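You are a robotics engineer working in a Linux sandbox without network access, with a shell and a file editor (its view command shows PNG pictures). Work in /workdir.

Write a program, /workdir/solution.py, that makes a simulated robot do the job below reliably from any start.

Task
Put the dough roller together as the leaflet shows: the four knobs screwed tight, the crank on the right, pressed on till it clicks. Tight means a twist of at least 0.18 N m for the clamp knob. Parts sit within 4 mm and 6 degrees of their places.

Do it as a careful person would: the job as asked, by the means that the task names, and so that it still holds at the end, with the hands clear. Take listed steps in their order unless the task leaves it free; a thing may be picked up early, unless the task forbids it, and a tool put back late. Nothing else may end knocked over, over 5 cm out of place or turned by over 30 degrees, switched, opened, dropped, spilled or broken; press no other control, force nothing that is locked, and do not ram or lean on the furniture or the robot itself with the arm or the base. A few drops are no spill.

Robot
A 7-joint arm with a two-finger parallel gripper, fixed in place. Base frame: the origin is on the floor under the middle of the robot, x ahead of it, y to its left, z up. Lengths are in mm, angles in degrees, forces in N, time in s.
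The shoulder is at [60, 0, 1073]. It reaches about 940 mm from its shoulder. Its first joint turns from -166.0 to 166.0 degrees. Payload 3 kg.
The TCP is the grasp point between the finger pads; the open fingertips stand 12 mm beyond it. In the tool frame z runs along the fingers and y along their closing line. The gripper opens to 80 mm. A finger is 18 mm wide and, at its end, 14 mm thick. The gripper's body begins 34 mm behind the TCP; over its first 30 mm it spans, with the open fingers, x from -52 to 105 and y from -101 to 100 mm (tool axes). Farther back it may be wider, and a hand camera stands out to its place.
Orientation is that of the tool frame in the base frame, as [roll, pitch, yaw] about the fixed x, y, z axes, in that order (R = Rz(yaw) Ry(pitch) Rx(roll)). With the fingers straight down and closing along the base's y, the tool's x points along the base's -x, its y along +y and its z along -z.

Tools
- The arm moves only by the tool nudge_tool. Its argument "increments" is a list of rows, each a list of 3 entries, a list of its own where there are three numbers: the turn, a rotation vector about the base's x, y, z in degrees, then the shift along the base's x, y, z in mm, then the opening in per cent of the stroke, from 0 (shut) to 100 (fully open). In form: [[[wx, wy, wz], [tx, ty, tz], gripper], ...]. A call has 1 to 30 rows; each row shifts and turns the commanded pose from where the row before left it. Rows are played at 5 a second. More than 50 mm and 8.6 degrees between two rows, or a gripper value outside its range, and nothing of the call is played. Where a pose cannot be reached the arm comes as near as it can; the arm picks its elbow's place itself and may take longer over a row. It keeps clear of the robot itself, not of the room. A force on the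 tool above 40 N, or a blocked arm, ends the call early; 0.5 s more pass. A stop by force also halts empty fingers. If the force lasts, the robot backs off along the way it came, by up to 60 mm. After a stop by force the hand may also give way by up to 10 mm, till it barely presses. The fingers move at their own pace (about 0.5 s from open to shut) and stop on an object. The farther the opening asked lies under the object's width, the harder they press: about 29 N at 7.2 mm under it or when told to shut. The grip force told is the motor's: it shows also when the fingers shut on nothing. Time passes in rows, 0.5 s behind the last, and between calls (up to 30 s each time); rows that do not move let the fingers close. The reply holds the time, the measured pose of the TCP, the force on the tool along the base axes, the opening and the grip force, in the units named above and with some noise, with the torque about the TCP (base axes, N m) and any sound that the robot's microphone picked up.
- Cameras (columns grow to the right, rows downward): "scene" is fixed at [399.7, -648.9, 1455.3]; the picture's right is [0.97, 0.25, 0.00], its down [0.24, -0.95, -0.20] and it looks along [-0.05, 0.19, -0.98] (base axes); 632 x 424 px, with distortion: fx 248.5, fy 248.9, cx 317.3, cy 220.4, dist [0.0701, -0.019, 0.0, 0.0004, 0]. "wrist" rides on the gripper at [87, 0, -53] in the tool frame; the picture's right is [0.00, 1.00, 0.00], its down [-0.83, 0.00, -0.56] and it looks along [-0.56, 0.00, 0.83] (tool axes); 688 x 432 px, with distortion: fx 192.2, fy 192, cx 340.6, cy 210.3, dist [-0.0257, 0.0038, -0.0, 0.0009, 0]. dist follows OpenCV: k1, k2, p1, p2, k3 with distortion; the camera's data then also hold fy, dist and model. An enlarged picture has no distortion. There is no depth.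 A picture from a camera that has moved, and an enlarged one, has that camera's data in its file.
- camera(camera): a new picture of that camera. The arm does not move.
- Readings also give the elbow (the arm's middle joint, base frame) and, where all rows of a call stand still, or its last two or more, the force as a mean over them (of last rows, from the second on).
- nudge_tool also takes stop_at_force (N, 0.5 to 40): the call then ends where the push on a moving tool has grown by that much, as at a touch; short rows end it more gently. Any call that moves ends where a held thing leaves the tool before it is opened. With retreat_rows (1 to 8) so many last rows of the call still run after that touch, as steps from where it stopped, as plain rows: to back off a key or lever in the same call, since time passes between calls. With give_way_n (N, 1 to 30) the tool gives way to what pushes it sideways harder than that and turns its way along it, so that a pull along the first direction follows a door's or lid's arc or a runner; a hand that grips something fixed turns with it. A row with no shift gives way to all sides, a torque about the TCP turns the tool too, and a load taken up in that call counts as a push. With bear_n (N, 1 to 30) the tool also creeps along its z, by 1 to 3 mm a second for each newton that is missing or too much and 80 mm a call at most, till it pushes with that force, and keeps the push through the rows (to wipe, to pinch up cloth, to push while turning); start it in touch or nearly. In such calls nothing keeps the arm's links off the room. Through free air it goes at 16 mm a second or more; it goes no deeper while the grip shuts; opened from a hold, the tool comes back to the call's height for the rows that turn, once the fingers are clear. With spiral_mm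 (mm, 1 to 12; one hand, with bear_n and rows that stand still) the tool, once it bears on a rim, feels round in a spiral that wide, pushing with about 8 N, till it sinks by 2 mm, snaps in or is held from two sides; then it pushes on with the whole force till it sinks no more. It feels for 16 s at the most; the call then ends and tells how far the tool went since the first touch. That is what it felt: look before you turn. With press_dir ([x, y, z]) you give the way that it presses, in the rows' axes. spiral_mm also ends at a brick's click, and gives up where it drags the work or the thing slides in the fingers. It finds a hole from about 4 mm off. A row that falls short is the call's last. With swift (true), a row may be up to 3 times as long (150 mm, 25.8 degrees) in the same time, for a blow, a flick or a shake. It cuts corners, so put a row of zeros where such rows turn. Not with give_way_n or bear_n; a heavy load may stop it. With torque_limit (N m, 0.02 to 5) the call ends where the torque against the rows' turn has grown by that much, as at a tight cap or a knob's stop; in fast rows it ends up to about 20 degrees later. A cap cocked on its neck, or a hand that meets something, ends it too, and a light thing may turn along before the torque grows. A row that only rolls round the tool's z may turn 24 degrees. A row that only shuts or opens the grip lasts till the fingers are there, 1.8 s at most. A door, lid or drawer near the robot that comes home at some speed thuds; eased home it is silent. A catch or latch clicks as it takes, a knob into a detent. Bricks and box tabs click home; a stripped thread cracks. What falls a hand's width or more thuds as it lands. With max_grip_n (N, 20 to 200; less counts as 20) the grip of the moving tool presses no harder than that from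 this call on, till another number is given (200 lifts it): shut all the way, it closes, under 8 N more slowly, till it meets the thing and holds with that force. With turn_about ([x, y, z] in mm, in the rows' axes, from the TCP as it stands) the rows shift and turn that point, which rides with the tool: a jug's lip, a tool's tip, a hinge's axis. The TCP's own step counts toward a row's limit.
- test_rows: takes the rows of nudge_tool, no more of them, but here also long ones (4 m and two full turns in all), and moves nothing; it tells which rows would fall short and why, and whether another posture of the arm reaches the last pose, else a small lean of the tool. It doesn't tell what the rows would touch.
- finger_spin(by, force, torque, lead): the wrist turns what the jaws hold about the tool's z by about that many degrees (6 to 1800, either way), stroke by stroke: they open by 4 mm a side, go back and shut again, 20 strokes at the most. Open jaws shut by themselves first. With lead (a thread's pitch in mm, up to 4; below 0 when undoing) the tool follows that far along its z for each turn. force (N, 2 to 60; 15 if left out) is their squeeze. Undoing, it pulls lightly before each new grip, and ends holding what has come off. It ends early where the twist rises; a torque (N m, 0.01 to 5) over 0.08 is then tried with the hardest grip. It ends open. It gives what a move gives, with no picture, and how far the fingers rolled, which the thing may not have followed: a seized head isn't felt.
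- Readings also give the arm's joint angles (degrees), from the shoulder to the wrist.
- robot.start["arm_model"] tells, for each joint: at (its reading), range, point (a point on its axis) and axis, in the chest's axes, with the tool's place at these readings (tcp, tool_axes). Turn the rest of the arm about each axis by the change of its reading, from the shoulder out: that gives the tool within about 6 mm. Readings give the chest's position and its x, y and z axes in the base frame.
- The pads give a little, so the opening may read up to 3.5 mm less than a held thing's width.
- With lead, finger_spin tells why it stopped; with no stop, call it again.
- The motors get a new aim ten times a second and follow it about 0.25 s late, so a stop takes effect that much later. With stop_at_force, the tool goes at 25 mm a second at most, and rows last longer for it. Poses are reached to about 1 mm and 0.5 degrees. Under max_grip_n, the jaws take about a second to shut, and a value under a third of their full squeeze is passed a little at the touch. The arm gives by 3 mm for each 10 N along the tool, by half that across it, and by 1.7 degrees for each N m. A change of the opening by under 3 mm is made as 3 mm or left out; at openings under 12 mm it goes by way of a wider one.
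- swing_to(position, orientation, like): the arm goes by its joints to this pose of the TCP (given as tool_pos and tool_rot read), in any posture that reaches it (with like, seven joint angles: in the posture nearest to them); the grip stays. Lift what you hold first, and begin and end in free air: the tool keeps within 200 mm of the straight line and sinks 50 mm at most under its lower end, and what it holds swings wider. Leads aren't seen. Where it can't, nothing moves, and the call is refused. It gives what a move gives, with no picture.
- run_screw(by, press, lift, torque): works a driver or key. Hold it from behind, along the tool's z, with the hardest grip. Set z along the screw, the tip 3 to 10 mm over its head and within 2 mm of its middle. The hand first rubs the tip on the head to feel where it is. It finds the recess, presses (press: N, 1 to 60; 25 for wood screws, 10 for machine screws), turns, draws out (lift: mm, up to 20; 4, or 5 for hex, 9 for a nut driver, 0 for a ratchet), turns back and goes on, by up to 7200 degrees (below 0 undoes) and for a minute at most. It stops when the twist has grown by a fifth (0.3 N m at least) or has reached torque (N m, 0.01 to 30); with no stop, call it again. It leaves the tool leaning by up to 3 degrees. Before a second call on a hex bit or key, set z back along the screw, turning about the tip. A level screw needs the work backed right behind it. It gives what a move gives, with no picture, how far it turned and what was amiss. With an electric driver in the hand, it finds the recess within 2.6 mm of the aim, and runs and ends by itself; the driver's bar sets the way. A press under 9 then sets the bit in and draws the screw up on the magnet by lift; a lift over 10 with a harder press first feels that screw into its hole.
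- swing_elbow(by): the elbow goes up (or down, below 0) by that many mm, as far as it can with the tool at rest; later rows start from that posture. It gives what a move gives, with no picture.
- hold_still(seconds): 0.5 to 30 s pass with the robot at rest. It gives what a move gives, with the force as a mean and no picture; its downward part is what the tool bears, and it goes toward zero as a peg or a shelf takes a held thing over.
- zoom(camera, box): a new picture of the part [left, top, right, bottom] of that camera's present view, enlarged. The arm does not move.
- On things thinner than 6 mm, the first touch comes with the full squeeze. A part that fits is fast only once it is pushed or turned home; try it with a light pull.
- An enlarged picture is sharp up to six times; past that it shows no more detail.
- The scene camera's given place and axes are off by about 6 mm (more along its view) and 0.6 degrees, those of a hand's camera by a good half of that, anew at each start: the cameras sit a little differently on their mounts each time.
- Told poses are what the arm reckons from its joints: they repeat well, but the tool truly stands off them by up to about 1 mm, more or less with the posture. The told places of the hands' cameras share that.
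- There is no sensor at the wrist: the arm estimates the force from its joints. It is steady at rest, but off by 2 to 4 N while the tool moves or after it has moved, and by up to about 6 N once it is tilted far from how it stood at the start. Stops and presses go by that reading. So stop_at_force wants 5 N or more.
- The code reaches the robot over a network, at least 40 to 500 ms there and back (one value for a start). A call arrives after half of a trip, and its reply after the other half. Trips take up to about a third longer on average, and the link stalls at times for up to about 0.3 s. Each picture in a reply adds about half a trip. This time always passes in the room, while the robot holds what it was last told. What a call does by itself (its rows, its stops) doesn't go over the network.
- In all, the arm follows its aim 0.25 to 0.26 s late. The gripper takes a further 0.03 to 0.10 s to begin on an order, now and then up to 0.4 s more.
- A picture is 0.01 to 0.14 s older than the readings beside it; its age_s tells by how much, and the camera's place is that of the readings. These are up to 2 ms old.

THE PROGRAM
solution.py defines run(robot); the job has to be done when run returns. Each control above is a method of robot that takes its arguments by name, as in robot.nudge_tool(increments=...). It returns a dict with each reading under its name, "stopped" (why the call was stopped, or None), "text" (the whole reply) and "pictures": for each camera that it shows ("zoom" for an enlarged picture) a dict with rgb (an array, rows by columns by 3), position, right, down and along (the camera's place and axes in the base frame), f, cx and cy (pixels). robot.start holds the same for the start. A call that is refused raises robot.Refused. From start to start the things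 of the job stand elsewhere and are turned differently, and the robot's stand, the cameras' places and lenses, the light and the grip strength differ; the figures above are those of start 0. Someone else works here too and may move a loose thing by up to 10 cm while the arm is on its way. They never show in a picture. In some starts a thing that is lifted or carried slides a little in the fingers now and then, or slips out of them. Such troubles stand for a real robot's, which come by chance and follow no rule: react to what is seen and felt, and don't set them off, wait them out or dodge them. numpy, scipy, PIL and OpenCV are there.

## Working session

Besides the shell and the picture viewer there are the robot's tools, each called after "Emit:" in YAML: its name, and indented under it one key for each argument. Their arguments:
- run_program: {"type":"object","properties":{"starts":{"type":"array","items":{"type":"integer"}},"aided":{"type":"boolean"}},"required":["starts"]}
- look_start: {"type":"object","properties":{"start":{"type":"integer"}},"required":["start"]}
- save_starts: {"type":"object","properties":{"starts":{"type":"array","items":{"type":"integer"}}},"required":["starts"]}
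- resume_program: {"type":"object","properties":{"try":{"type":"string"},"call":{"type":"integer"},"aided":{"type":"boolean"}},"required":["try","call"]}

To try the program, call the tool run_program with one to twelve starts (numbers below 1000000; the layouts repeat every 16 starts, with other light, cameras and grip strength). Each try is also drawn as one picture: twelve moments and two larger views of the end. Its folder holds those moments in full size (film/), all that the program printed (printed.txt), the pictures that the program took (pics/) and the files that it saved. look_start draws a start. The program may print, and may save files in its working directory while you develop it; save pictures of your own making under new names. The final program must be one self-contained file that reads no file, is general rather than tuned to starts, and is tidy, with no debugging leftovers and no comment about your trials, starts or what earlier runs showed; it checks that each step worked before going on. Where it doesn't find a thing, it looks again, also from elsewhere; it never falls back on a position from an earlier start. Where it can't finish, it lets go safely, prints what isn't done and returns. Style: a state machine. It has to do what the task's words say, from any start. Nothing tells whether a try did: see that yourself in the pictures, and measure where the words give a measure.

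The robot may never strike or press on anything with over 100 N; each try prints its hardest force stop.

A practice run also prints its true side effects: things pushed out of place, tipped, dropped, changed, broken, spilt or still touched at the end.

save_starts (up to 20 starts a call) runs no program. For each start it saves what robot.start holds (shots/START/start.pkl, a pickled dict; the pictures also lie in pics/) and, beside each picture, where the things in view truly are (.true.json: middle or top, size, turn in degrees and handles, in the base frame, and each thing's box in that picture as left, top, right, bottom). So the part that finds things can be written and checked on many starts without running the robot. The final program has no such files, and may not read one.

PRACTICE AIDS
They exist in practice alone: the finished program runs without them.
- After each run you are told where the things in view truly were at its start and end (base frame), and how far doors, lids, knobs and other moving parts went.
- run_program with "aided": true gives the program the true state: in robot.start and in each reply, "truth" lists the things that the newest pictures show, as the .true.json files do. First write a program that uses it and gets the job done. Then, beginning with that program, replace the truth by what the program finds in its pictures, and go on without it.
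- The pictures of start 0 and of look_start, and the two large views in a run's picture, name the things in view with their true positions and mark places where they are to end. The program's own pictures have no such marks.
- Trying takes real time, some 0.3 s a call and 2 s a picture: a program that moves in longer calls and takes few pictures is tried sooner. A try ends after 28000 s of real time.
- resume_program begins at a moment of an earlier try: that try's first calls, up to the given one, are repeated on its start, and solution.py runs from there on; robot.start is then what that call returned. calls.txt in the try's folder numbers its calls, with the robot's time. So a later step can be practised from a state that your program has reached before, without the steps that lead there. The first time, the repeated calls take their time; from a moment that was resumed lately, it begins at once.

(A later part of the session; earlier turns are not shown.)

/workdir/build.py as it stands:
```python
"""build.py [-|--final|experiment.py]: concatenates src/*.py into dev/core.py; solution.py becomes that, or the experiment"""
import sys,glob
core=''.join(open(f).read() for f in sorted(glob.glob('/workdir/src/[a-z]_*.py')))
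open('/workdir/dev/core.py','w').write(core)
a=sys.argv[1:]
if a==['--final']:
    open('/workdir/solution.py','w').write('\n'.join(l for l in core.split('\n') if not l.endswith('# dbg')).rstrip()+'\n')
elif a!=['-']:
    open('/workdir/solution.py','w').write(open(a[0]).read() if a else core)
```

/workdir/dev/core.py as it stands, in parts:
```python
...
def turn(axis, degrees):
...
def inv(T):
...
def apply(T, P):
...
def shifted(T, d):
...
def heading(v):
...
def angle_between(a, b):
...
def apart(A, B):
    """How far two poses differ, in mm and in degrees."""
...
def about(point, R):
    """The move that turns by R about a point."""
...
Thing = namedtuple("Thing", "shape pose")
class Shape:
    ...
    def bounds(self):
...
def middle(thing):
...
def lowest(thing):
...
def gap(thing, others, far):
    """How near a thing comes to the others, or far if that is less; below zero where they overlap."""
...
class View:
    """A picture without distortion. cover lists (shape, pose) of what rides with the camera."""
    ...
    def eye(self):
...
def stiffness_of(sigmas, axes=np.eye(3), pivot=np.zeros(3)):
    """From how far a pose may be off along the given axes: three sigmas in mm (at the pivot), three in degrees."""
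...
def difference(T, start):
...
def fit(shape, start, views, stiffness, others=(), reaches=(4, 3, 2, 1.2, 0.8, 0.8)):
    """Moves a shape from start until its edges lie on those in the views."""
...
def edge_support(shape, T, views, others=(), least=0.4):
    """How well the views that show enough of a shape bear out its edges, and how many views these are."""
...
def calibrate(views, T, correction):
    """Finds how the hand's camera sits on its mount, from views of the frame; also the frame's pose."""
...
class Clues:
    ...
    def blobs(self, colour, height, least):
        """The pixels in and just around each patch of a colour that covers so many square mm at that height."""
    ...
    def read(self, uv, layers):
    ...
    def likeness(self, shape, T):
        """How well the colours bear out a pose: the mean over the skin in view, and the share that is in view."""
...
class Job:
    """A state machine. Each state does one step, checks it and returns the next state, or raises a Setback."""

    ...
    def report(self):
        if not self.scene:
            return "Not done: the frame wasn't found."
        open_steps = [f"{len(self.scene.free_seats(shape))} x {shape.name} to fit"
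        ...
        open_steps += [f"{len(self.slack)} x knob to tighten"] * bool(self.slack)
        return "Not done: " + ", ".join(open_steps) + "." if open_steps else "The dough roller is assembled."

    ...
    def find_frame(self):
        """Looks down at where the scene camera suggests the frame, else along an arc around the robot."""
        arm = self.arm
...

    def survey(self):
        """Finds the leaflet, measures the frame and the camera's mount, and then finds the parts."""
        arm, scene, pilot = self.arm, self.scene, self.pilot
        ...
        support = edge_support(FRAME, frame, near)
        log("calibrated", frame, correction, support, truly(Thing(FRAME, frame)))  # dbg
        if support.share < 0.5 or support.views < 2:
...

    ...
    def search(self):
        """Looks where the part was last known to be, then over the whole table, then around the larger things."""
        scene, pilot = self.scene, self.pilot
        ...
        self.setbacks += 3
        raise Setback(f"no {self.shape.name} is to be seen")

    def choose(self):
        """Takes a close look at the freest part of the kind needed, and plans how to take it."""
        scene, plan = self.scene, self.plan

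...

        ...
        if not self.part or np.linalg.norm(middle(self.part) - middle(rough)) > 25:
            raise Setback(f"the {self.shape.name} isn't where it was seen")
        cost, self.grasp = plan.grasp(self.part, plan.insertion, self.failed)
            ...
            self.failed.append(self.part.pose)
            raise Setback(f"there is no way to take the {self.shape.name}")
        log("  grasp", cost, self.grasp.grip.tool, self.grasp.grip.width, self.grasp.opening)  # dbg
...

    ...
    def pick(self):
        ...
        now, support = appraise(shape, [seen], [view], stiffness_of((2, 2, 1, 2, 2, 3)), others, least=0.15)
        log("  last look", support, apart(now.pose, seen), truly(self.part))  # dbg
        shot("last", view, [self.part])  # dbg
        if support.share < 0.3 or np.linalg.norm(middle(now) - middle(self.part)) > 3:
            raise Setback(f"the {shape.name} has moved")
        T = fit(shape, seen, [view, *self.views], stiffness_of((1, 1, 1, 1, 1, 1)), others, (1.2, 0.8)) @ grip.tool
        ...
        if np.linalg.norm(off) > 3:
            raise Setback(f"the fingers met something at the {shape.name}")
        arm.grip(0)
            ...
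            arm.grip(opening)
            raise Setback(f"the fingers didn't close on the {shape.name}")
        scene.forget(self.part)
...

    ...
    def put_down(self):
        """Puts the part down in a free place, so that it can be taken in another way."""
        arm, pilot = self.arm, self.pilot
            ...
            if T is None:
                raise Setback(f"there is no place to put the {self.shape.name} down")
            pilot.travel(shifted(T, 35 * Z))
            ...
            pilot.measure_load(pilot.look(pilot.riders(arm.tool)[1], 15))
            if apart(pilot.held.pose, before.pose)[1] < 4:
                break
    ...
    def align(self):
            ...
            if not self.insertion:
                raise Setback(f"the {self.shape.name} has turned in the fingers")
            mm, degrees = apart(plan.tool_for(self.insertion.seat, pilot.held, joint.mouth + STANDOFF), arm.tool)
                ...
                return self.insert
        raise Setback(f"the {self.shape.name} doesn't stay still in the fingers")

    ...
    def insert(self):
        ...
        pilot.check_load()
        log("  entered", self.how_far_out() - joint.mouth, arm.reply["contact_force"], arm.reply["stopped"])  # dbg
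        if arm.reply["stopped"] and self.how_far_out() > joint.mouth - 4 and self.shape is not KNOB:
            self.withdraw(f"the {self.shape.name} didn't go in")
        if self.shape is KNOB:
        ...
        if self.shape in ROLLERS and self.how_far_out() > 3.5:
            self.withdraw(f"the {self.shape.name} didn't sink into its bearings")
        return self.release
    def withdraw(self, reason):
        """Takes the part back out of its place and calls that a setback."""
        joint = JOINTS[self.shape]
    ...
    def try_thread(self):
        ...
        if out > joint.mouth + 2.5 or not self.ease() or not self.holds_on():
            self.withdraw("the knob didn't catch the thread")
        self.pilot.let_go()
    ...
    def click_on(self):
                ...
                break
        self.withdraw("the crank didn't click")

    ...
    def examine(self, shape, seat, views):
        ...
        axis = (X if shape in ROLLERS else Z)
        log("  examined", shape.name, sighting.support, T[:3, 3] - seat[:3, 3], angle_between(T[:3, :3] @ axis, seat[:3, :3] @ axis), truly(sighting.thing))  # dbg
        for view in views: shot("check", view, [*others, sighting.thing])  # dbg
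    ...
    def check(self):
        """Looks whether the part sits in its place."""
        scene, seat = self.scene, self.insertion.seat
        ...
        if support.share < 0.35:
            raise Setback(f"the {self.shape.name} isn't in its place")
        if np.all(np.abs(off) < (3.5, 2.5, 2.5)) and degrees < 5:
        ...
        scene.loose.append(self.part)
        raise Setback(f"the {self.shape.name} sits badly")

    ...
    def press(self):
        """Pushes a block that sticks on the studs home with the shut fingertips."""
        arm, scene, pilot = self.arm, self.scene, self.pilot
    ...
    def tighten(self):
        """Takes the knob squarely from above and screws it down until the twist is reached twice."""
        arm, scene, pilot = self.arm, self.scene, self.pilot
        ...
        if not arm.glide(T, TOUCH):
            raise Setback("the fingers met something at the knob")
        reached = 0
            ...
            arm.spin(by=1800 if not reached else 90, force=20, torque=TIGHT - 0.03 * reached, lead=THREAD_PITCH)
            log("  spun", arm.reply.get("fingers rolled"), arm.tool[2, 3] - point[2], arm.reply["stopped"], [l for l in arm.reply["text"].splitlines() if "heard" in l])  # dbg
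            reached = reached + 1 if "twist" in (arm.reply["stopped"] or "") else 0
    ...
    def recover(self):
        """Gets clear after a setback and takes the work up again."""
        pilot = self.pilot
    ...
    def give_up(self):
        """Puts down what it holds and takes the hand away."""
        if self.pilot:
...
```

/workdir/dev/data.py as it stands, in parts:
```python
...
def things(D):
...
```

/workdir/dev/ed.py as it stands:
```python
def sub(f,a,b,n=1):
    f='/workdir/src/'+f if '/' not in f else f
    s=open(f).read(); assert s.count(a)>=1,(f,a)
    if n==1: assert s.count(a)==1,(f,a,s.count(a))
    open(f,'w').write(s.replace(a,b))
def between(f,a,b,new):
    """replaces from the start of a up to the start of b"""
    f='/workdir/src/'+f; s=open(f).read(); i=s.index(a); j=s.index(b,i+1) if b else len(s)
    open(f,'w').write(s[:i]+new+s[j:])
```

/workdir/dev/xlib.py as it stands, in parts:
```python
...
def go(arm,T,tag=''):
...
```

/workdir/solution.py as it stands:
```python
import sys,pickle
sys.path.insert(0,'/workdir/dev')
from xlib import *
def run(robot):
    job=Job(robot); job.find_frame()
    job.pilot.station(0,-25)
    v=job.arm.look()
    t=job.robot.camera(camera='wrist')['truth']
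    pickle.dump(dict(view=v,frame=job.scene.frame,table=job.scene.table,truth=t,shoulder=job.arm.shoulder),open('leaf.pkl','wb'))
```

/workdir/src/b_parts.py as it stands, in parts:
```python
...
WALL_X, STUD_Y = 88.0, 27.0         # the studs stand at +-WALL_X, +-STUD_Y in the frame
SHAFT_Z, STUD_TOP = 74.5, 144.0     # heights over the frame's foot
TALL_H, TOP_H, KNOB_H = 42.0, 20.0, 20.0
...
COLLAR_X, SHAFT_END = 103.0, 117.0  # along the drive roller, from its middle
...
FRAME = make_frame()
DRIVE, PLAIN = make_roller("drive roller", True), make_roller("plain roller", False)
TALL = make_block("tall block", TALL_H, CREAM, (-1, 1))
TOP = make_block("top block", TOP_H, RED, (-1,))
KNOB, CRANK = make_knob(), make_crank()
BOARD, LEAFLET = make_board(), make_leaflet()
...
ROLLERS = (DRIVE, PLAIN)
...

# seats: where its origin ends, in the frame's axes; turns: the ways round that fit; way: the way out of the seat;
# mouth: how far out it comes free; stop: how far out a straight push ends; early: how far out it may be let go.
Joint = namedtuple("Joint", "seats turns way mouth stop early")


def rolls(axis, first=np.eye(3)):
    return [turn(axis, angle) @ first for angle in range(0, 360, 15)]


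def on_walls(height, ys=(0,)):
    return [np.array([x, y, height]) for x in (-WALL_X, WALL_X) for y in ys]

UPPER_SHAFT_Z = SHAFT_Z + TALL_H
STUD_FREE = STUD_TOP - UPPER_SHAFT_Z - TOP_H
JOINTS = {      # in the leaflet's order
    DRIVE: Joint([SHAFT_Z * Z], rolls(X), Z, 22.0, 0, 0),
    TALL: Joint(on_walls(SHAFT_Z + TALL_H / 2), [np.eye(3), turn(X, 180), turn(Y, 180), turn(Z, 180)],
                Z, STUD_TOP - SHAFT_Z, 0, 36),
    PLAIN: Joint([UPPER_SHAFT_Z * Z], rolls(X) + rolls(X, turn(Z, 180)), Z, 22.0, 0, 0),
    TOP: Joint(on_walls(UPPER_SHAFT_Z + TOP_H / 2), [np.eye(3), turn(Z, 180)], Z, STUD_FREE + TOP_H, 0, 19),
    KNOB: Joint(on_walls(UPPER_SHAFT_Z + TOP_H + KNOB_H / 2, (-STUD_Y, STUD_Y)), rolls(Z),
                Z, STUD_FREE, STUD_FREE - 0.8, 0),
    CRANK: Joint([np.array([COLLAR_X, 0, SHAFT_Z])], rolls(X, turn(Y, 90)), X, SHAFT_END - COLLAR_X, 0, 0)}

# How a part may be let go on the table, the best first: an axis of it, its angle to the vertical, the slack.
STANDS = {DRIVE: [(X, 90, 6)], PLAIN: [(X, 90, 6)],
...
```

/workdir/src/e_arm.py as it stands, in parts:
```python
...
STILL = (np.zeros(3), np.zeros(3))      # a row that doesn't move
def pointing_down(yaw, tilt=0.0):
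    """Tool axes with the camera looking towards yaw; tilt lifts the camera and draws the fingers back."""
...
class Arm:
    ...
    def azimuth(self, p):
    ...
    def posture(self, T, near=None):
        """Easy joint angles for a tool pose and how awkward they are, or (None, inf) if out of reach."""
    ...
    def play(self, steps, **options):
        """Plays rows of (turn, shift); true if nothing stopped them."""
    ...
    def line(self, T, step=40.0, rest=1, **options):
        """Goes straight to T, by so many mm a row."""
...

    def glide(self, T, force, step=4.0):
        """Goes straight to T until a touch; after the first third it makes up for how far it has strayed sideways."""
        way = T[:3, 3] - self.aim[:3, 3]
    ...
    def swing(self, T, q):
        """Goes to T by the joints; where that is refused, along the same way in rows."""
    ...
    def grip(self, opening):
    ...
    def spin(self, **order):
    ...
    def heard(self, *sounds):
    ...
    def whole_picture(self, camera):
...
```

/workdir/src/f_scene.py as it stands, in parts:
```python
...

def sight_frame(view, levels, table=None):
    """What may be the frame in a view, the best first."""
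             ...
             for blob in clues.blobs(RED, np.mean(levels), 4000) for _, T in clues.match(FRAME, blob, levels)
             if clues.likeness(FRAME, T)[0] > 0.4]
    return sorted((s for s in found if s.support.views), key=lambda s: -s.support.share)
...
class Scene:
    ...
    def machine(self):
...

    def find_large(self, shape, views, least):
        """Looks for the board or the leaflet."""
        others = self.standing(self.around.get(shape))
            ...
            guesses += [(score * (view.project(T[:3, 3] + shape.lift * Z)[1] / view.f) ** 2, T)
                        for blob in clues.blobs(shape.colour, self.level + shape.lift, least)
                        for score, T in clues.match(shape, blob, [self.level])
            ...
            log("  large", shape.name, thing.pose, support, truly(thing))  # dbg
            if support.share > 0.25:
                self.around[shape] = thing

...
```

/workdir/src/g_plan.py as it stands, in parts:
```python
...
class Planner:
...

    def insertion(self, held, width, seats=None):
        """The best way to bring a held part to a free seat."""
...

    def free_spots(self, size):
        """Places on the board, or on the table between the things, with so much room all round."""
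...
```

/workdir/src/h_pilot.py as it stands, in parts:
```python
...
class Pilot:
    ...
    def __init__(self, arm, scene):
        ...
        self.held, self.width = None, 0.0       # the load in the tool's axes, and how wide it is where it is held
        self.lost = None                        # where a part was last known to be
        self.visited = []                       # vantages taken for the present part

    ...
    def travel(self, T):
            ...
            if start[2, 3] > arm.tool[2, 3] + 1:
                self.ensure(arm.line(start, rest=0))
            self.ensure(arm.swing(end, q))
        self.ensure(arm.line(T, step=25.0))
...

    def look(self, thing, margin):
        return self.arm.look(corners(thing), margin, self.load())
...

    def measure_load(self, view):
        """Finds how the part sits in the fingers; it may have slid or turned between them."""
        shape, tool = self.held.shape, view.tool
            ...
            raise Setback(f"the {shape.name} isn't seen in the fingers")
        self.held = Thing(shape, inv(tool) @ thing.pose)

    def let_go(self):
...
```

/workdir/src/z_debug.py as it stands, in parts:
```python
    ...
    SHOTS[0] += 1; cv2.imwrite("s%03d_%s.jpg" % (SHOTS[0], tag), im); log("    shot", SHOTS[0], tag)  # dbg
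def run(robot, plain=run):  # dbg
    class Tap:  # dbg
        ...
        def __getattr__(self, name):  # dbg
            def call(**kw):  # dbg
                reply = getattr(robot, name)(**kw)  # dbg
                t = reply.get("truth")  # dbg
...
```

View /workdir/pics/m.png

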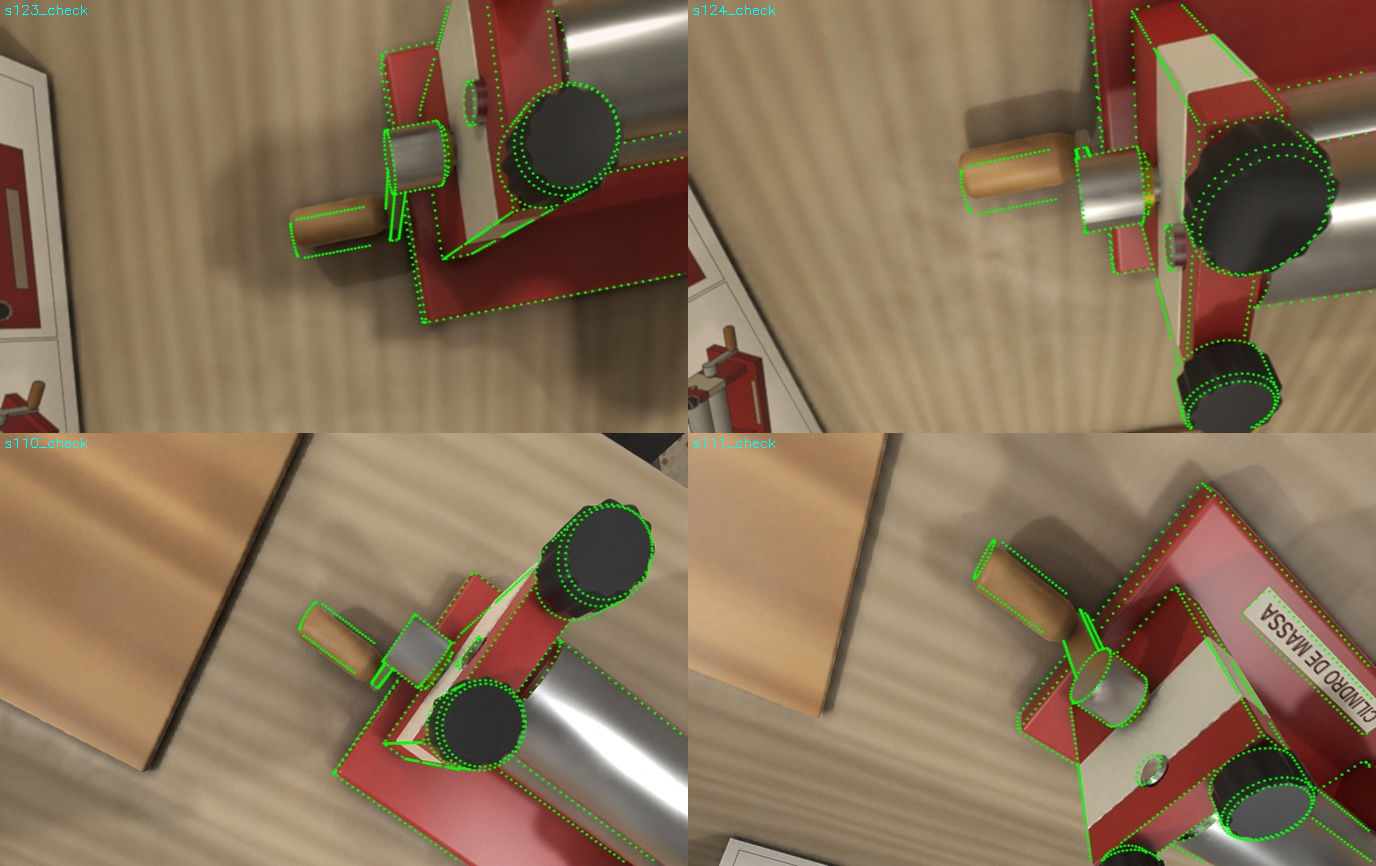

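```bash
cd /workdir && cp -r src /tmp/src_old && python3 - <<'E'
import sys; sys.path.insert(0,'/workdir/dev')
from ed import *
# ---- parts
between('b_parts.py','# seats: where its origin ends','def on_walls','''# seats: where its origin ends, in the frame's axes; turns: the ways round that fit; way: the way out of the seat;
# mouth: how far out it comes free; stop: how far out a straight push ends; early: how far out it may be let go;
# twist: how far it is screwed on before it is let go.
Joint = namedtuple("Joint", "seats turns way mouth stop early twist", defaults=(0, 0, 0))


def rolls(axis, first=np.eye(3), step=15):
    return [turn(axis, angle) @ first for angle in range(0, 360, step)]


''')
between('b_parts.py','JOINTS = {','# How a part may be let go','''JOINTS = {      # in the leaflet's order
    DRIVE: Joint([SHAFT_Z * Z], rolls(X), Z, 22.0),
    TALL: Joint(on_walls(SHAFT_Z + TALL_H / 2), [np.eye(3), turn(X, 180), turn(Y, 180), turn(Z, 180)],
                Z, STUD_TOP - SHAFT_Z, early=36),
    PLAIN: Joint([UPPER_SHAFT_Z * Z], rolls(X) + rolls(X, turn(Z, 180)), Z, 22.0),
    TOP: Joint(on_walls(UPPER_SHAFT_Z + TOP_H / 2), [np.eye(3), turn(Z, 180)], Z, STUD_FREE + TOP_H, early=19),
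    KNOB: Joint(on_walls(UPPER_SHAFT_Z + TOP_H + KNOB_H / 2, (-STUD_Y, STUD_Y)), rolls(Z),
                Z, STUD_FREE, stop=STUD_FREE - 0.8, twist=60),
    CRANK: Joint([np.array([COLLAR_X, 0, SHAFT_Z])], rolls(X, turn(Y, 90)), X, SHAFT_END - COLLAR_X)}

''')
# ---- arm
between('e_arm.py','    def glide','        """Goes straight to T until','''    def arc(self, point, axis, degrees):
        """Turns the tool about a line."""
        count = int(np.ceil(abs(degrees) / 7.5))
        way = [about(point, turn(axis, angle)) @ self.aim for angle in np.linspace(0, degrees, count + 1)]
        return self.play([(axis * degrees / count, (b - a)[:3, 3]) for a, b in zip(way, way[1:])] + [STILL])

    def relax(self, along=(1, 1, 1)):
        """Stops pushing, by aiming at where the tool is."""
        self.line(shifted(self.aim, (self.tool - self.aim)[:3, 3] * along))

    def glide(self, T, force, step=4.0):
''')
# ---- scene
between('f_scene.py','    def find_large','        """Looks for the board','''    def follow_frame(self, views, guesses=()):
        """Measures the frame anew, which may have slid; false if the views show that it is somewhere else."""
        def measure(T):
            others = [Thing(shape, T @ seat) for shape, seat in self.fitted] + self.loose
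            return appraise(FRAME, [T], views, flat(2, 0.7, 0.01), others, least=0.08)

        frame, support = max(map(measure, [self.frame, *guesses]), key=lambda sighting: sighting.support.share)
        log("  frame", support, difference(frame.pose, self.frame)[[0, 1, 5]] * (1, 1, 57.3), truly(frame))  # dbg
        if support.share > 0.5:
            self.frame = frame.pose
        return support.share > 0.5 or not support.views

    def find_large(self, shape, views):
''')
sub('f_scene.py','clues.blobs(shape.colour, self.level + shape.lift, least)','clues.blobs(shape.colour, self.level + shape.lift, 12000 if shape is BOARD else 500)')
sub('f_scene.py','if support.share > 0.25:\n                self.around','if support.share > 0.35:\n                self.around')
# ---- planner
between('g_plan.py','    def insertion','    def free_spots','''    def insertion(self, held, width, present=None):
        """The best way to bring a held part to a free seat, or to keep to a present one."""
        arm, joint = self.arm, JOINTS[held.shape]

        def refine(seat):
            last = seat @ pose(R=turn(Z, -joint.twist))
            first = arm.posture(self.tool_for(seat, held, joint.mouth + STANDOFF))[0]
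            q, cost = arm.posture(self.tool_for(last, held, joint.stop), first)
            if first is None or q is None or np.abs(q - first).max() > 90:
                return np.inf, None
            best = (np.inf, None)
            for early in np.arange(0, joint.early + 1, 3):
                if early / 15 < best[0]:
                    room = self.way_in(self.tool_for(last, held, joint.stop + early), width + 8)
                    if room > LEAST_ROOM:
                        room = self.room([hand_at(self.tool_for(seat @ pose(R=turn(Z, -angle)), held, joint.mouth), width)
                                          for angle in range(0, joint.twist + 1, 20)], room)
                    best = min(best, (early / 15 + crowding(room), Insertion(seat, joint.stop + early)),
                               key=lambda pair: pair[0])
            return best[0] + cost * bool(joint.twist), best[1]

        options = []
        for seat in (pose(p, R) for p in self.scene.free_seats(held.shape) for R in joint.turns):
            T = self.tool_for(seat, held, joint.stop)
            if T[2, 2] < -0.4:
                topples = 2 * max(0, seat[2, 0]) if held.shape is CRANK else 0
                change = 0 if present is None else sum(apart(seat, present)) / 15
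                options.append((self.effort(T) + topples + change, seat))
        return cheapest([pair for pair in options if np.isfinite(pair[0])], refine, 12)

''')
# ---- pilot
sub('h_pilot.py','''        self.lost = None                        # where a part was last known to be
''','''        self.lost = None                        # where a part that has gone astray was last known to be
''')
sub('h_pilot.py','''                self.ensure(arm.line(start, rest=0))
''','''                self.ensure(arm.line(start, step=25.0, rest=0))
''')
between('h_pilot.py','    def measure_load','        """Finds how the part sits','''    def watch_frame(self, views):
        """Keeps track of the frame; if it has been moved, finds it again and calls that a setback."""
        scene = self.scene
        if not scene.follow_frame(views):
            for view in views: shot("moved", view, scene.machine())  # dbg
            views = self.overview((-70, 70))
            guesses = [frame.pose for view in views for frame, _ in sight_frame(view, [scene.level], scene.table, 0.1)
                       if apart(frame.pose, scene.frame)[1] < 60]
            scene.follow_frame(views, [shifted(T, (scene.level - T[2, 3]) * Z) for T in guesses])
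            for view in views: shot("refind", view, scene.machine())  # dbg
            raise Setback("the frame isn't where it was")

    def measure_load(self, view):
''')
sub('f_scene.py','def sight_frame(view, levels, table=None):','def sight_frame(view, levels, table=None, likeness=0.4):')
sub('f_scene.py','if clues.likeness(FRAME, T)[0] > 0.4]','if clues.likeness(FRAME, T)[0] > likeness]')
E
cat > src/i_job.py <<'E'


# --------------------------------------------------------------------------
# The job
# --------------------------------------------------------------------------

TOUCH = 9.0                 # N at which a careful move stops
CLICK_FORCE = 30.0
TIGHT = 0.26                # N m asked of a knob, with a reserve over the 0.18 that it needs
THREAD_PITCH = 1.25
MAX_SETBACKS = 14           # for one part
STATIONS = (-340, -170, 0, 170, 340)


class Job:
    """A state machine. Each state does one step, checks it and returns the next state, or raises a Setback."""

    def __init__(self, robot):
        self.arm = Arm(robot)
        self.scene = self.pilot = self.plan = None
        self.surveyed = False
        self.shape = None           # the kind of part that is to be fitted next
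        self.part = None            # the one that was chosen
        self.grasp = self.insertion = None
        self.views = []             # of the chosen part
        self.failed = []            # tool poses at which taking it didn't work
        self.unchecked = False      # whether the last part on the frame has yet to be found in its place
        self.tight = False          # whether it has been tightened, if it is a knob
        self.setbacks = self.regrips = 0

    def run(self):
        state = self.find_frame
        while state:
            log("STATE", state.__name__, self.arm.reply["t"], cpu())  # dbg
            keep(self, state)  # dbg
            try:
                state = state()
            except Exception as trouble:
                trace(trouble)  # dbg
                state = None if state == self.give_up else self.retry(self.recover, trouble)
        print(self.report())

    def retry(self, state, reason):
        print(f"Setback: {reason}")
        log("SETBACK", reason)  # dbg
        self.setbacks += 1
        return state if self.setbacks < MAX_SETBACKS else self.give_up

    def report(self):
        if not self.scene:
            return "Not done: the frame wasn't found."
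        fitted = Counter(thing.shape for thing in self.scene.fitted[:-1 if self.unchecked else None])
        left = [f"{len(joint.seats) - fitted[shape]} x {shape.name}"
                for shape, joint in JOINTS.items() if fitted[shape] < len(joint.seats)]
        return f"Not done: {', '.join(left)} still to be fitted." if left else "The dough roller is assembled."

    # ---- finding things

    def find_frame(self):
        """Looks down at where the scene camera suggests the frame, else along an arc around the robot."""
        arm = self.arm
        levels = arm.shoulder[2] + np.arange(-420, -170, 40)
        spots = [s.thing.pose[:3, 3] for s in sight_frame(View(arm.whole_picture("scene")), levels)[:2]]
        spots += [arm.shoulder + 540 * turn(Z, arm.azimuth(arm.tool[:3, 3]) + angle) @ X
                  for angle in (0, 40, 80, -40, -80)]
        height = max(arm.tool[2, 3], arm.shoulder[2])
        for spot in spots:
            T = pose((*spot[:2], height), pointing_down(arm.azimuth(spot), 15))
            q = arm.posture(T)[0]
            if q is not None and arm.swing(T, q):
                view = arm.look()
                for frame, support in sight_frame(view, levels)[:1]:
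                    log("frame", frame.pose, support, truly(frame))  # dbg
                    if support.share > 0.4:
                        self.scene = Scene(frame.pose, table_colour([view], frame.pose))
                        self.pilot = Pilot(arm, self.scene)
                        self.plan = self.pilot.plan
                        return self.survey
        self.setbacks += 4
        return self.retry(self.find_frame, "the frame isn't to be seen")

    def survey(self):
        """Finds the leaflet, measures the frame and the camera's mount, and then finds the parts."""
        arm, scene, pilot = self.arm, self.scene, self.pilot
        for aside in (0, 170, -170):
            pilot.station(aside, -25)
            scene.find_large(LEAFLET, [arm.look()])
            if LEAFLET in scene.around:
                break
        far, near = pilot.overview(STATIONS), pilot.circle_frame()
        frame, correction = rough_calibration(near, scene.frame, scene.table)
        frame, correction = calibrate(near + far, frame, arm.correction @ correction)
        support = edge_support(FRAME, frame, near)
        log("calibrated", frame, correction, support, truly(Thing(FRAME, frame)))  # dbg
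        if support.share < 0.5 or support.views < 2:
            self.setbacks += 3
            return self.retry(self.find_frame, "the frame can't be measured")
        scene.frame, scene.table, arm.correction = frame, table_colour(near, frame), correction
        scene.review(far)
        scene.find_large(BOARD, far)
        for k, view in enumerate(far): shot("far", view, scene.everything())  # dbg
        self.surveyed, self.setbacks = True, 0
        return self.next_step

    def next_step(self):
        self.shape = next((shape for shape in JOINTS if self.scene.free_seats(shape)), None)
        if not self.shape:
            return self.finish
        return self.choose if self.candidates() and not self.pilot.lost else self.search

    def candidates(self):
        return [thing for thing in self.scene.loose if thing.shape is self.shape]

    def search(self):
        """Looks where the part was last known to be, then over the whole table, then around the larger things."""
        scene, pilot = self.scene, self.pilot
        looks = [lambda: pilot.overview(STATIONS), pilot.circle_frame,
                 *(functools.partial(pilot.look_round, scene.around[shape], 300, 60)
                   for shape in (BOARD, CRADLE) if shape in scene.around),
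                 lambda: pilot.overview((-560, -450, -255, -85, 85, 255, 450, 560))]
        if pilot.lost:
            below = Thing(pilot.lost.shape, shifted(pilot.lost.pose, (scene.level - lowest(pilot.lost)) * Z))
            looks.insert(0, lambda: pilot.look_round(below, 300, 130))
        pilot.lost = None
        for count, look in enumerate(looks):
            views = look()
            scene.review(views)
            for view in views: shot("search", view, scene.everything())  # dbg
            if self.candidates() and (count or scene.missing(self.shape) <= 0):
                return self.choose
        self.setbacks += 3
        raise Setback(f"no {self.shape.name} is to be seen")

    def choose(self):
        """Takes a close look at the freest part of the kind needed, and plans how to take it."""
        scene, plan = self.scene, self.plan

        def promise(thing):
            tried = sum(np.linalg.norm(T[:3, 3] - middle(thing)) < 45 for T in self.failed)
            return gap(thing, scene.standing(thing), 30.0) - 40 * tried

        rough = max(self.candidates(), key=promise)
        self.views = self.pilot.look_round(rough, 210, 55)
        scene.review(self.views)
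        for view in self.views: shot("near", view, scene.everything())  # dbg
        self.part = min(self.candidates(), key=lambda t: np.linalg.norm(middle(t) - middle(rough)), default=None)
        if not self.part or np.linalg.norm(middle(self.part) - middle(rough)) > 25:
            self.pilot.lost = rough if scene.missing(self.shape) > 0 else None
            raise Setback(f"the {self.shape.name} isn't where it was seen")
        cost, self.grasp = plan.grasp(self.part, plan.insertion, self.failed)
        if not self.grasp and self.regrips < 4:
            cost, self.grasp = plan.grasp(self.part, plan.easing, self.failed)
        if not self.grasp:
            self.failed.append(self.part.pose)
            raise Setback(f"there is no way to take the {self.shape.name}")
        log("  grasp", cost, self.grasp.grip.tool, self.grasp.grip.width, self.grasp.opening)  # dbg
        return self.pick

    # ---- taking a part

    def pick(self):
        arm, scene, pilot = self.arm, self.scene, self.pilot
        (shape, seen), (grip, opening) = self.part, self.grasp
        arm.grip(opening)
        pilot.travel(drawn_back(seen @ grip.tool, APPROACH))
        view, others = pilot.look(self.part, 15), scene.standing(self.part)
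        now, support = appraise(shape, [seen], [view], stiffness_of((2, 2, 1, 2, 2, 3)), others, least=0.15)
        log("  last look", support, apart(now.pose, seen), truly(self.part))  # dbg
        shot("last", view, [self.part])  # dbg
        if support.share < 0.3 or np.linalg.norm(middle(now) - middle(self.part)) > 3:
            self.failed.append(seen @ grip.tool)
            self.lose_sight(f"the {shape.name} has moved")
        T = fit(shape, seen, [view, *self.views], stiffness_of((1, 1, 1, 1, 1, 1)), others, (1.2, 0.8)) @ grip.tool
        pilot.ensure(arm.line(drawn_back(T, 30), step=20.0, rest=0))
        arm.glide(T, TOUCH)
        off = apply(inv(T), arm.tool[:3, 3])
        if np.linalg.norm(off) > 3:
            self.failed.append(T)
            self.lose_sight(f"the fingers met something at the {shape.name}")
        arm.grip(0)
        log("  gripped", off, arm.width, "of", grip.width)  # dbg
        if not -4 < arm.width - grip.width < 2.5:
            arm.grip(opening)
            self.failed.append(T)
            self.lose_sight(f"the fingers didn't close on the {shape.name}")
        scene.forget(self.part)
        pilot.held, pilot.width = Thing(shape, shifted(inv(grip.tool), -off * (1, 0, 1))), grip.width
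        return self.lift

    def lose_sight(self, reason):
        """Calls it a setback that the chosen part isn't as it was seen."""
        self.pilot.lost = self.part
        raise Setback(reason)

    def lift(self):
        arm, pilot = self.arm, self.pilot
        start = arm.aim
        self.failed.append(start)
        pilot.ensure(arm.line(shifted(start, 20 * Z), step=5.0, rest=0, stop_at_force=20))
        pilot.ensure(arm.line(shifted(start, 60 * Z), step=15.0))
        return self.carry

    def carry(self):
        """Sees how the part sits in the fingers, brings it above its place and sees that the frame is there."""
        arm, scene, pilot, plan = self.arm, self.scene, self.pilot, self.plan
        view = pilot.look(pilot.riders(arm.tool)[1], 15)
        pilot.measure_load(view)
        shot("held", view, view.cover[1:])  # dbg
        cost, self.insertion = plan.insertion(pilot.held, pilot.width)
        if not self.insertion:
            return self.put_down
        log("  insertion", cost, *self.insertion)  # dbg
        T = plan.tool_for(self.insertion.seat, pilot.held, JOINTS[self.shape].mouth + STANDOFF)
        pilot.travel(shifted(T, (scene.level + STUD_TOP + 40 - min(map(lowest, pilot.riders(T)))) * Z))
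        pilot.watch_frame([pilot.look(scene.machine()[0], 10)])
        return self.align

    def put_down(self):
        """Puts the part down in a free place, so that it can be taken in another way."""
        arm, pilot = self.arm, self.pilot
        self.regrips += 1
        for _ in range(2):
            T = self.plan.resting(pilot.held, pilot.width)[1]
            if T is None:
                raise Setback(f"there is no place to put the {self.shape.name} down")
            pilot.travel(shifted(T, 35 * Z))
            before = pilot.held
            pilot.measure_load(pilot.look(pilot.riders(arm.tool)[1], 15))
            if angle_between(pilot.held.pose[:3, 2], before.pose[:3, 2]) < 4:
                break
        arm.line(shifted(arm.aim, -40 * Z), step=2.0, stop_at_force=6)
        pilot.check_load()
        self.scene.loose.append(pilot.let_go())
        pilot.back_off()
        return self.next_step

    # ---- fitting it

    def align(self):
        """Lines the part up with its place, looking at it until it stays still in the fingers."""
        arm, pilot, plan = self.arm, self.pilot, self.plan
        out = JOINTS[self.shape].mouth + STANDOFF
        for _ in range(5):
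            pilot.travel(plan.tool_for(self.insertion.seat, pilot.held, out))
            view = pilot.look(pilot.riders(arm.tool)[1], 25)
            pilot.measure_load(view)
            shot("align", view, [*self.scene.machine(), view.cover[1]])  # dbg
            self.insertion = plan.insertion(pilot.held, pilot.width, self.insertion.seat)[1]
            if not self.insertion:
                raise Setback(f"the {self.shape.name} has turned in the fingers")
            mm, degrees = apart(plan.tool_for(self.insertion.seat, pilot.held, out), arm.tool)
            if mm < 2.5 and degrees < 3:
                pilot.ensure(arm.line(self.tool_at(out), rest=0))
                return self.start_thread if self.shape is KNOB else self.insert
        raise Setback(f"the {self.shape.name} doesn't stay still in the fingers")

    def tool_at(self, out):
        return self.plan.tool_for(self.insertion.seat, self.pilot.held, out)

    def way_out(self):
        return self.scene.frame[:3, :3] @ JOINTS[self.shape].way

    def how_far_out(self):
        return (self.arm.tool - self.tool_at(0))[:3, 3] @ self.way_out()

    def insert(self):
        arm, pilot, joint, depth = self.arm, self.pilot, JOINTS[self.shape], self.insertion.depth
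        arm.glide(self.tool_at(max(joint.mouth - 8, depth - 2.5)), TOUCH, step=2.0)
        pilot.check_load()
        log("  entered", self.how_far_out() - joint.mouth, arm.reply["contact_force"], arm.reply["stopped"])  # dbg
        if arm.reply["stopped"] and self.how_far_out() > joint.mouth - 4:
            self.withdraw(f"the {self.shape.name} didn't go in")
        if self.shape is CRANK:
            return self.click_on
        arm.line(shifted(arm.aim, (depth - 1.5 - self.how_far_out()) * Z), step=5.0, stop_at_force=TOUCH + 3)
        pilot.check_load()
        log("  down", self.how_far_out(), "of", depth, arm.reply["contact_force"], arm.reply["stopped"])  # dbg
        if self.shape in ROLLERS and self.how_far_out() > 3.5:
            self.withdraw(f"the {self.shape.name} didn't sink into its bearings")
        return self.release

    def withdraw(self, reason):
        """Takes the part back out of its place and calls that a setback."""
        far = JOINTS[self.shape].mouth + STANDOFF - self.how_far_out()
        self.arm.line(shifted(self.arm.tool, far * self.way_out()), step=3.0, stop_at_force=20)
        raise Setback(reason)

    def start_thread(self):
        """Presses the knob lightly onto its stud, turns it, and tries with a light pull whether it has caught."""
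        arm, pilot, joint = self.arm, self.pilot, JOINTS[KNOB]
        arm.glide(self.tool_at(joint.mouth - 3), 25, step=1.0)
        log("  pressed", self.how_far_out() - joint.mouth, (arm.tool - arm.aim)[:3, 3], arm.reply["contact_force"], arm.reply["stopped"])  # dbg
        arm.relax((1, 1, 0))
        pilot.ensure(arm.arc(middle(pilot.riders(arm.tool)[1]), Z, -joint.twist))
        pressed = arm.tool
        log("  turned", self.how_far_out() - joint.mouth, (arm.tool - arm.aim)[:3, 3], arm.reply["contact_force"])  # dbg
        pilot.ensure(arm.line(shifted(arm.aim, (pressed - arm.aim)[:3, 3] + 3 * Z), step=1.0, rest=2))
        log("  pulled", (arm.tool - pressed)[2, 3], arm.reply["contact_force"])  # dbg
        if arm.tool[2, 3] - pressed[2, 3] > 1.3:
            self.withdraw("the knob didn't catch the thread")
        return self.release

    def click_on(self):
        arm, way = self.arm, self.way_out()
        for _ in range(12):
            free = arm.line(shifted(arm.aim, -2 * way), step=1.0, stop_at_force=CLICK_FORCE)
            log("  push", self.how_far_out(), np.dot(arm.reply["contact_force"], way), arm.reply["stopped"], arm.heard("snap", "click"))  # dbg
            if arm.heard("snap", "click"):
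                return self.release
            self.pilot.check_load()
            if not free or np.dot(arm.reply["contact_force"], way) > CLICK_FORCE:
                break
        self.withdraw("the crank didn't click")

    def release(self):
        self.arm.relax()
        self.leave_on_frame(self.pilot.let_go())
        if self.shape is KNOB:
            return self.tighten
        self.pilot.back_off()
        return self.check

    def leave_on_frame(self, part):
        self.scene.fitted.append(Thing(part.shape, inv(self.scene.frame) @ part.pose))
        self.unchecked, self.tight = True, False

    def tighten(self):
        """Takes the knob squarely from above and screws it down until the twist is reached twice."""
        arm, scene, pilot = self.arm, self.scene, self.pilot
        low = apply(scene.frame, self.insertion.seat[:3, 3] + 6 * Z)
        point = low + max(0, scene.fitted[-1].pose[2, 3] - self.insertion.seat[2, 3]) * Z
        T = min((pose(point, pointing_down(heading(-arm.tool[:3, 0]) + yaw)) for yaw in range(0, 360, 30)),
                key=lambda T: self.plan.effort(T) + apart(T, arm.tool)[1] / 20)
        if np.any(np.greater(apart(T, arm.tool), (5, 6))):
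            pilot.get_clear()
            arm.grip(38)
            pilot.travel(drawn_back(T, 40))
        if not arm.glide(T, TOUCH):
            raise Setback("the fingers met something at the knob")
        if QUICK and len(scene.free_seats(KNOB)) < 3: pilot.back_off(); scene.fitted.pop(); return self.done(self.insertion.seat)  # dbg
        reached = 0
        for _ in range(5):
            arm.spin(by=1800 if not reached else 90, force=20, torque=TIGHT - 0.03 * reached, lead=THREAD_PITCH)
            log("  spun", arm.reply.get("fingers rolled"), arm.tool[:3, 3] - low, arm.reply["stopped"])  # dbg
            reached = reached + 1 if "twist" in (arm.reply["stopped"] or "") else 0
            if reached == 2:
                break
            pilot.ensure(arm.line(pose((*low[:2], max(low[2], arm.tool[2, 3])), arm.tool[:3, :3])))
        self.tight = reached == 2
        pilot.ensure(arm.line(drawn_back(arm.tool, 45), step=15.0, rest=0))
        return self.check

    def examine(self, seat, views):
        """Finds the last part at or near its seat: the sighting, its offset in the frame's axes and its slant."""
        scene, shape = self.scene, self.shape
        if shape is CRANK:
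            starts = [pose(seat[:3, 3], R) for R in rolls(X, seat[:3, :3], 6)]
        elif shape in ROLLERS:
            starts = [seat] + [shifted(seat, (0, y, 6)) for y in (-14, -7, 7, 14)]
        else:
            starts = [shifted(seat, out * Z) for out in np.arange(0, JOINTS[shape].mouth + 3, 3.5)]
        stiffness = stiffness_of((2, 2, 3, 5 if shape is CRANK else 3, 2, 2), scene.frame[:3, :3])
        others = scene.machine()[:-1] + scene.loose
        sighting = appraise(shape, [scene.frame @ T for T in starts], views, stiffness, others, least=0.2)
        T, axis = inv(scene.frame) @ sighting.thing.pose, X if shape in ROLLERS else Z
        log("  examined", shape.name, sighting.support, T[:3, 3] - seat[:3, 3], angle_between(T[:3, :3] @ axis, seat[:3, :3] @ axis), truly(sighting.thing))  # dbg
        for view in views: shot("check", view, [*others, sighting.thing])  # dbg
        return sighting, T[:3, 3] - seat[:3, 3], angle_between(T[:3, :3] @ axis, seat[:3, :3] @ axis)

    def check(self):
        """Looks whether the part sits in its place."""
        scene, pilot, seat = self.scene, self.pilot, self.insertion.seat
        views = pilot.look_round(scene.machine()[-1], 210, 50)
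        pilot.watch_frame(views)
        (part, support), off, slant = self.examine(seat, views)
        expected = scene.machine()[-1]
        scene.fitted.pop()
        self.unchecked = False
        if support.share < 0.35:
            pilot.lost = expected
            raise Setback(f"the {self.shape.name} isn't in its place")
        if np.all(np.abs(off) < (3.5, 2.5, 2.5)) and slant < 5 and (self.tight or self.shape is not KNOB):
            return self.done(inv(scene.frame) @ part.pose if self.shape is CRANK else seat)
        if self.shape in (TALL, TOP, KNOB) and np.linalg.norm(off[:2]) < 4 and self.regrips < 3:
            self.leave_on_frame(part)
            self.regrips += 1
            return self.retry(self.tighten if self.shape is KNOB else self.press, f"the {self.shape.name} isn't home")
        scene.loose.append(part)
        raise Setback(f"the {self.shape.name} sits badly")

    def done(self, seat):
        self.scene.fitted.append(Thing(self.shape, seat))
        self.unchecked, self.setbacks, self.regrips = False, 0, 0
        self.failed, self.pilot.visited = [], []
        return self.next_step

    def press(self):
        """Pushes a block that sticks on the studs home with the shut fingertips."""
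        arm, scene, pilot = self.arm, self.scene, self.pilot
        seat = self.insertion.seat[:3, 3]
        tip = apply(scene.frame, seat + (4 * np.sign(seat[0]), 0, self.shape.bounds[1, 2] + 12))
        T = min((pose(tip, pointing_down(heading(scene.frame[:3, 1]) + yaw)) for yaw in (0, 180)),
                key=self.plan.effort)
        above = scene.fitted[-1].pose[2, 3] - seat[2] + 15
        arm.grip(0)
        pilot.travel(shifted(T, above * Z))
        arm.line(shifted(T, -2 * Z), step=3.0, stop_at_force=15)
        pilot.ensure(arm.line(shifted(T, (above + 40) * Z), step=20.0, rest=0))
        return self.check

    # ---- the end, good or bad

    def recover(self):
        """Gets clear after a setback and takes the work up again."""
        arm, pilot = self.arm, self.pilot
        if not self.surveyed:
            return self.find_frame
        arm.relax()
        if pilot.held and pilot.holding():
            pilot.ensure(arm.line(shifted(arm.tool, 15 * Z), step=5.0, stop_at_force=20))
            return self.put_down if self.setbacks % 5 == 0 else self.carry
        pilot.check_load()
        if pilot.lost and self.insertion and self.left_at_seat(pilot.lost):
            self.leave_on_frame(pilot.lost)
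            pilot.lost = None
        pilot.get_clear()
        return self.check if self.unchecked else self.next_step

    def left_at_seat(self, part):
        """Whether a part left the fingers so near its seat that it may have landed there."""
        off = (inv(self.scene.frame) @ part.pose - self.insertion.seat)[:3, 3]
        return part.shape is not CRANK and np.linalg.norm(off[:2]) < 8 and not self.unchecked

    def finish(self):
        self.pilot.station(0, 10)
        return None

    def give_up(self):
        """Puts down what it holds and takes the hand away."""
        pilot = self.pilot
        if pilot:
            self.arm.relax()
            if pilot.held and pilot.holding():
                self.put_down()
            pilot.held = None
            pilot.get_clear()
            pilot.station(0, 10)
        return None


def run(robot):
    Job(robot).run()
E
python3 - <<'E'
import sys; sys.path.insert(0,'/workdir/dev')
from ed import *
sub('h_pilot.py','''    def look(self, thing, margin):''','''    def get_clear(self):
        if self.plan.room(self.riders(self.arm.tool), AMPLE_ROOM) < AMPLE_ROOM:
            self.back_off()

    def look(self, thing, margin):''')
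sub('z_debug.py','def run(robot, plain=run):  # dbg','''QUICK = True  # dbg
def trace(trouble):  # dbg
    import traceback  # dbg
    if not isinstance(trouble, Setback): log("BUG", traceback.format_exc()); print(traceback.format_exc())  # dbg
CALLS = [0]  # dbg
def pack(x):  # dbg
    if isinstance(x, Thing): return ("THING", x.shape.name, x.pose)  # dbg
    if isinstance(x, Shape): return ("SHAPE", x.name)  # dbg
    if isinstance(x, list): return [pack(y) for y in x]  # dbg
    if isinstance(x, dict): return {k.name: pack(v) for k, v in x.items()}  # dbg
    if isinstance(x, Insertion): return ("INS", *x)  # dbg
    if isinstance(x, Grasp): return ("GRASP", tuple(x.grip), x.opening)  # dbg
    return x  # dbg
def keep(job, state):  # dbg
    import pickle  # dbg
    if not ECHO or not job.scene: return  # dbg
    skip = ("arm", "scene", "pilot", "plan", "views", "robot", "reply", "lens")  # dbg
    d = {n: {k: pack(v) for k, v in vars(o).items() if k not in skip} for n, o in (("job", job), ("scene", job.scene), ("pilot", job.pilot), ("arm", job.arm))}  # dbg
    pickle.dump((CALLS[0], state.__name__, d), open("states.pkl", "ab")); log("    call", CALLS[0])  # dbg
def run(robot, plain=run):  # dbg''')
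sub('z_debug.py','''                reply = getattr(robot, name)(**kw)  # dbg''','''                CALLS[0] += 1; reply = getattr(robot, name)(**kw)  # dbg''')
E
python3 build.py && python3 -c "
import ast;ast.parse(open('solution.py').read())" && cat dev/t_plan.py | head -40; cat dev/par.sh
```

```text
from t_det import *
import os,core
def fake_arm(D):
    a=Arm.__new__(Arm); st=D['start']; m=st['arm_model']
    a.shoulder=np.add(st['chest position'],m['point'][0]); a.limits=np.array(m['range']); a.take(st)
    a.mount=inv(a.tool)@camera_pose(st['pictures']['wrist']); a.opening=80; return a
def scene_of(k):
    f=f'/workdir/dev/scene{k}.pkl'; D,F,V,ref=setup(k); sc=Scene(F,ref); S={s.name:s for s in (*JOINTS,BOARD,CRADLE,LEAFLET)}
    if not os.path.exists(f):
        T=things(D)
        for x in T:
            P=true_pose(x) if x['name'] in SH else None
            if P is not None and SH[x['name']] in JOINTS and not any(t.shape is SH[x['name']] and np.linalg.norm(t.pose[:3,3]-P[:3,3])<15 for t in sc.loose): sc.loose.append(Thing(SH[x['name']],P))
        x=[x for x in T if x['name']=='parts board'][0]; sc.around[BOARD]=Thing(BOARD,true_pose(x))
        x=[x for x in T if x['name']=='leaflet'][0]; sc.around[LEAFLET]=Thing(LEAFLET,pose((*x['centre'][:2],740),turn(Z,x['yaw'])))
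        sc.note_cradle(); keep=list(sc.loose)
        views=[v for e,v in V if e['tag'] in('near','survey')]
        clues=[Clues(v,740,ref,sc.standing()) for v in views]
        for shape in JOINTS:
            if sc.missing(shape): sc.accept([s for c in clues for s in sc.discover(shape,c,views)],clues)
        pickle.dump(([(t.shape.name,t.pose) for t in sc.loose],[(t.shape.name,t.pose) for t in sc.around.values()]),open(f,'wb'))
    L,A=pickle.load(open(f,'rb')); sc.loose=[Thing(S[n],T) for n,T in L]; sc.around={S[n]:Thing(S[n],T) for n,T in A}
    return fake_arm(D),sc
if __name__=='__main__':
  for k in map(int,sys.argv[1:]):
    arm,sc=scene_of(k); P=Planner(arm,sc); out=[]; t00=time.time()
    for shape in JOINTS:
        while sc.free_seats(shape):
            L=[t for t in sc.loose if t.shape is shape]
            if not L: out.append('MISSING '+shape.name); sc.fitted.append((shape,pose(sc.free_seats(shape)[0],JOINTS[shape].turns[0]))); continue
            t0=time.time(); c,g=P.grasp(L[0],P.insertion); dt=time.time()-t0
            if g is None:
                c,g=P.grasp(L[0],P.easing)
                if g:
                    sc.forget(L[0]); held=Thing(shape,inv(g.grip.tool)); c2,T=P.resting(held,g.grip.width); out.append('(down %.1f w%d l%.0f, %.1f)'%(c,g.grip.width,angle_between((L[0].pose@g.grip.tool)[:3,2],-Z),c2))
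                    L=[Thing(shape,T@held.pose)]; sc.loose.append(L[0]); c,g=P.grasp(L[0],P.insertion); dt=time.time()-t0
            if g is None:
                out.append('NONE %s %.0fs'%(shape.name,dt)); sc.forget(L[0]); sc.fitted.append((shape,pose(sc.free_seats(shape)[0],JOINTS[shape].turns[0]))); continue
            held=Thing(shape,inv(g.grip.tool)); ci,ins=P.insertion(held,g.grip.width)
            l1=angle_between((L[0].pose@g.grip.tool)[:3,2],-Z); l2=angle_between(P.tool_for(ins.seat,held,0)[:3,2],-Z)
#!/bin/bash
# par.sh script [args]: runs it on starts 16..31 in two halves
s=$1; shift
(python3 $s "$@" 16 17 18 19 20 21 22 23 > /tmp/a.txt 2>&1 & python3 $s "$@" 24 25 26 27 28 29 30 31 > /tmp/b.txt 2>&1; wait); cat /tmp/a.txt /tmp/b.txt
```

```bash
cd /workdir && python3 - <<'E'
import sys; sys.path.insert(0,'/workdir/dev')
from ed import *
between('i_job.py','    def withdraw','    def start_thread','''    def withdraw(self, reason):
        """Takes the part back out of its place and calls that a setback; if it holds fast, lets it be."""
        self.arm.relax()
        far = JOINTS[self.shape].mouth + STANDOFF - self.how_far_out()
        if self.arm.line(shifted(self.arm.aim, far * self.way_out()), step=2.0, stop_at_force=14):
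            raise Setback(reason)
        self.pilot.check_load()
        return self.release

''')
sub('i_job.py','            self.withdraw(','            return self.withdraw(',0)
sub('i_job.py','        self.withdraw("the crank','        return self.withdraw("the crank')
sub('i_job.py','angle_between(pilot.held.pose[:3, 2], before.pose[:3, 2]) < 4','apart(pilot.held.pose, before.pose)[1] < 4')
sub('i_job.py','''        if support.share < 0.35:
            pilot.lost = expected
''','''        if support.share < 0.35:
            pilot.lost, self.insertion = expected, None
''')
sub('i_job.py','''        scene.loose.append(part)
        raise Setback(f"the {self.shape.name} sits badly")''','''        scene.loose.append(part)
        self.insertion = None
        raise Setback(f"the {self.shape.name} sits badly")''')
sub('i_job.py','''        self.unchecked, self.setbacks, self.regrips = False, 0, 0
''','''        self.insertion, self.unchecked, self.setbacks, self.regrips = None, False, 0, 0
''')
sub('h_pilot.py','''        self.held = Thing(shape, inv(tool) @ thing.pose)
''','''        phase = heading(thing.pose[:3, :3].T @ T[:3, 0]) if shape is KNOB else 0
        self.held = Thing(shape, inv(tool) @ thing.pose @ pose(R=turn(Z, phase)))
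''')
sub('/workdir/dev/t_plan.py',"for n,T in A}\n","for n,T in A}; sc.around[LEAFLET]=Thing(LEAFLET,sc.around[LEAFLET].pose@pose((0,-82,0)))\n")
E
python3 build.py && cd dev && time ./par.sh t_plan.py | cut -c1-330
```

```text
0 6s cr1.7 w20 l2/15
1 10s cr2.1 w20 l15/15 4s
2 6s cr1.9 w56 l2/15
3 6s cr4.2 w20 l8/15
4 9s cr3.0 w20 l19/15 3s
5 7s cr2.5 w56 l3/15
6 9s cr5.0 w20 l30/60 3s
7 9s (down 3.2 w20 l20, 2.1) | cr1.2 w20 l0/15 3s
8 8s cr2.0 w56 l8/15
9 10s cr4.6 w20 l45/45 6s
10 9s cr5.0 w20 l30/60 3s
11 8s cr1.4 w20 l1/15
12 8s cr2.1 w20 l13/15
13 9s cr2.2 w56 l7/15
14 8s cr1.9 w56 l2/15
15 9s cr1.8 w20 l12/15
real	1m10.782s
user	2m12.690s
sys	0m1.546s
```

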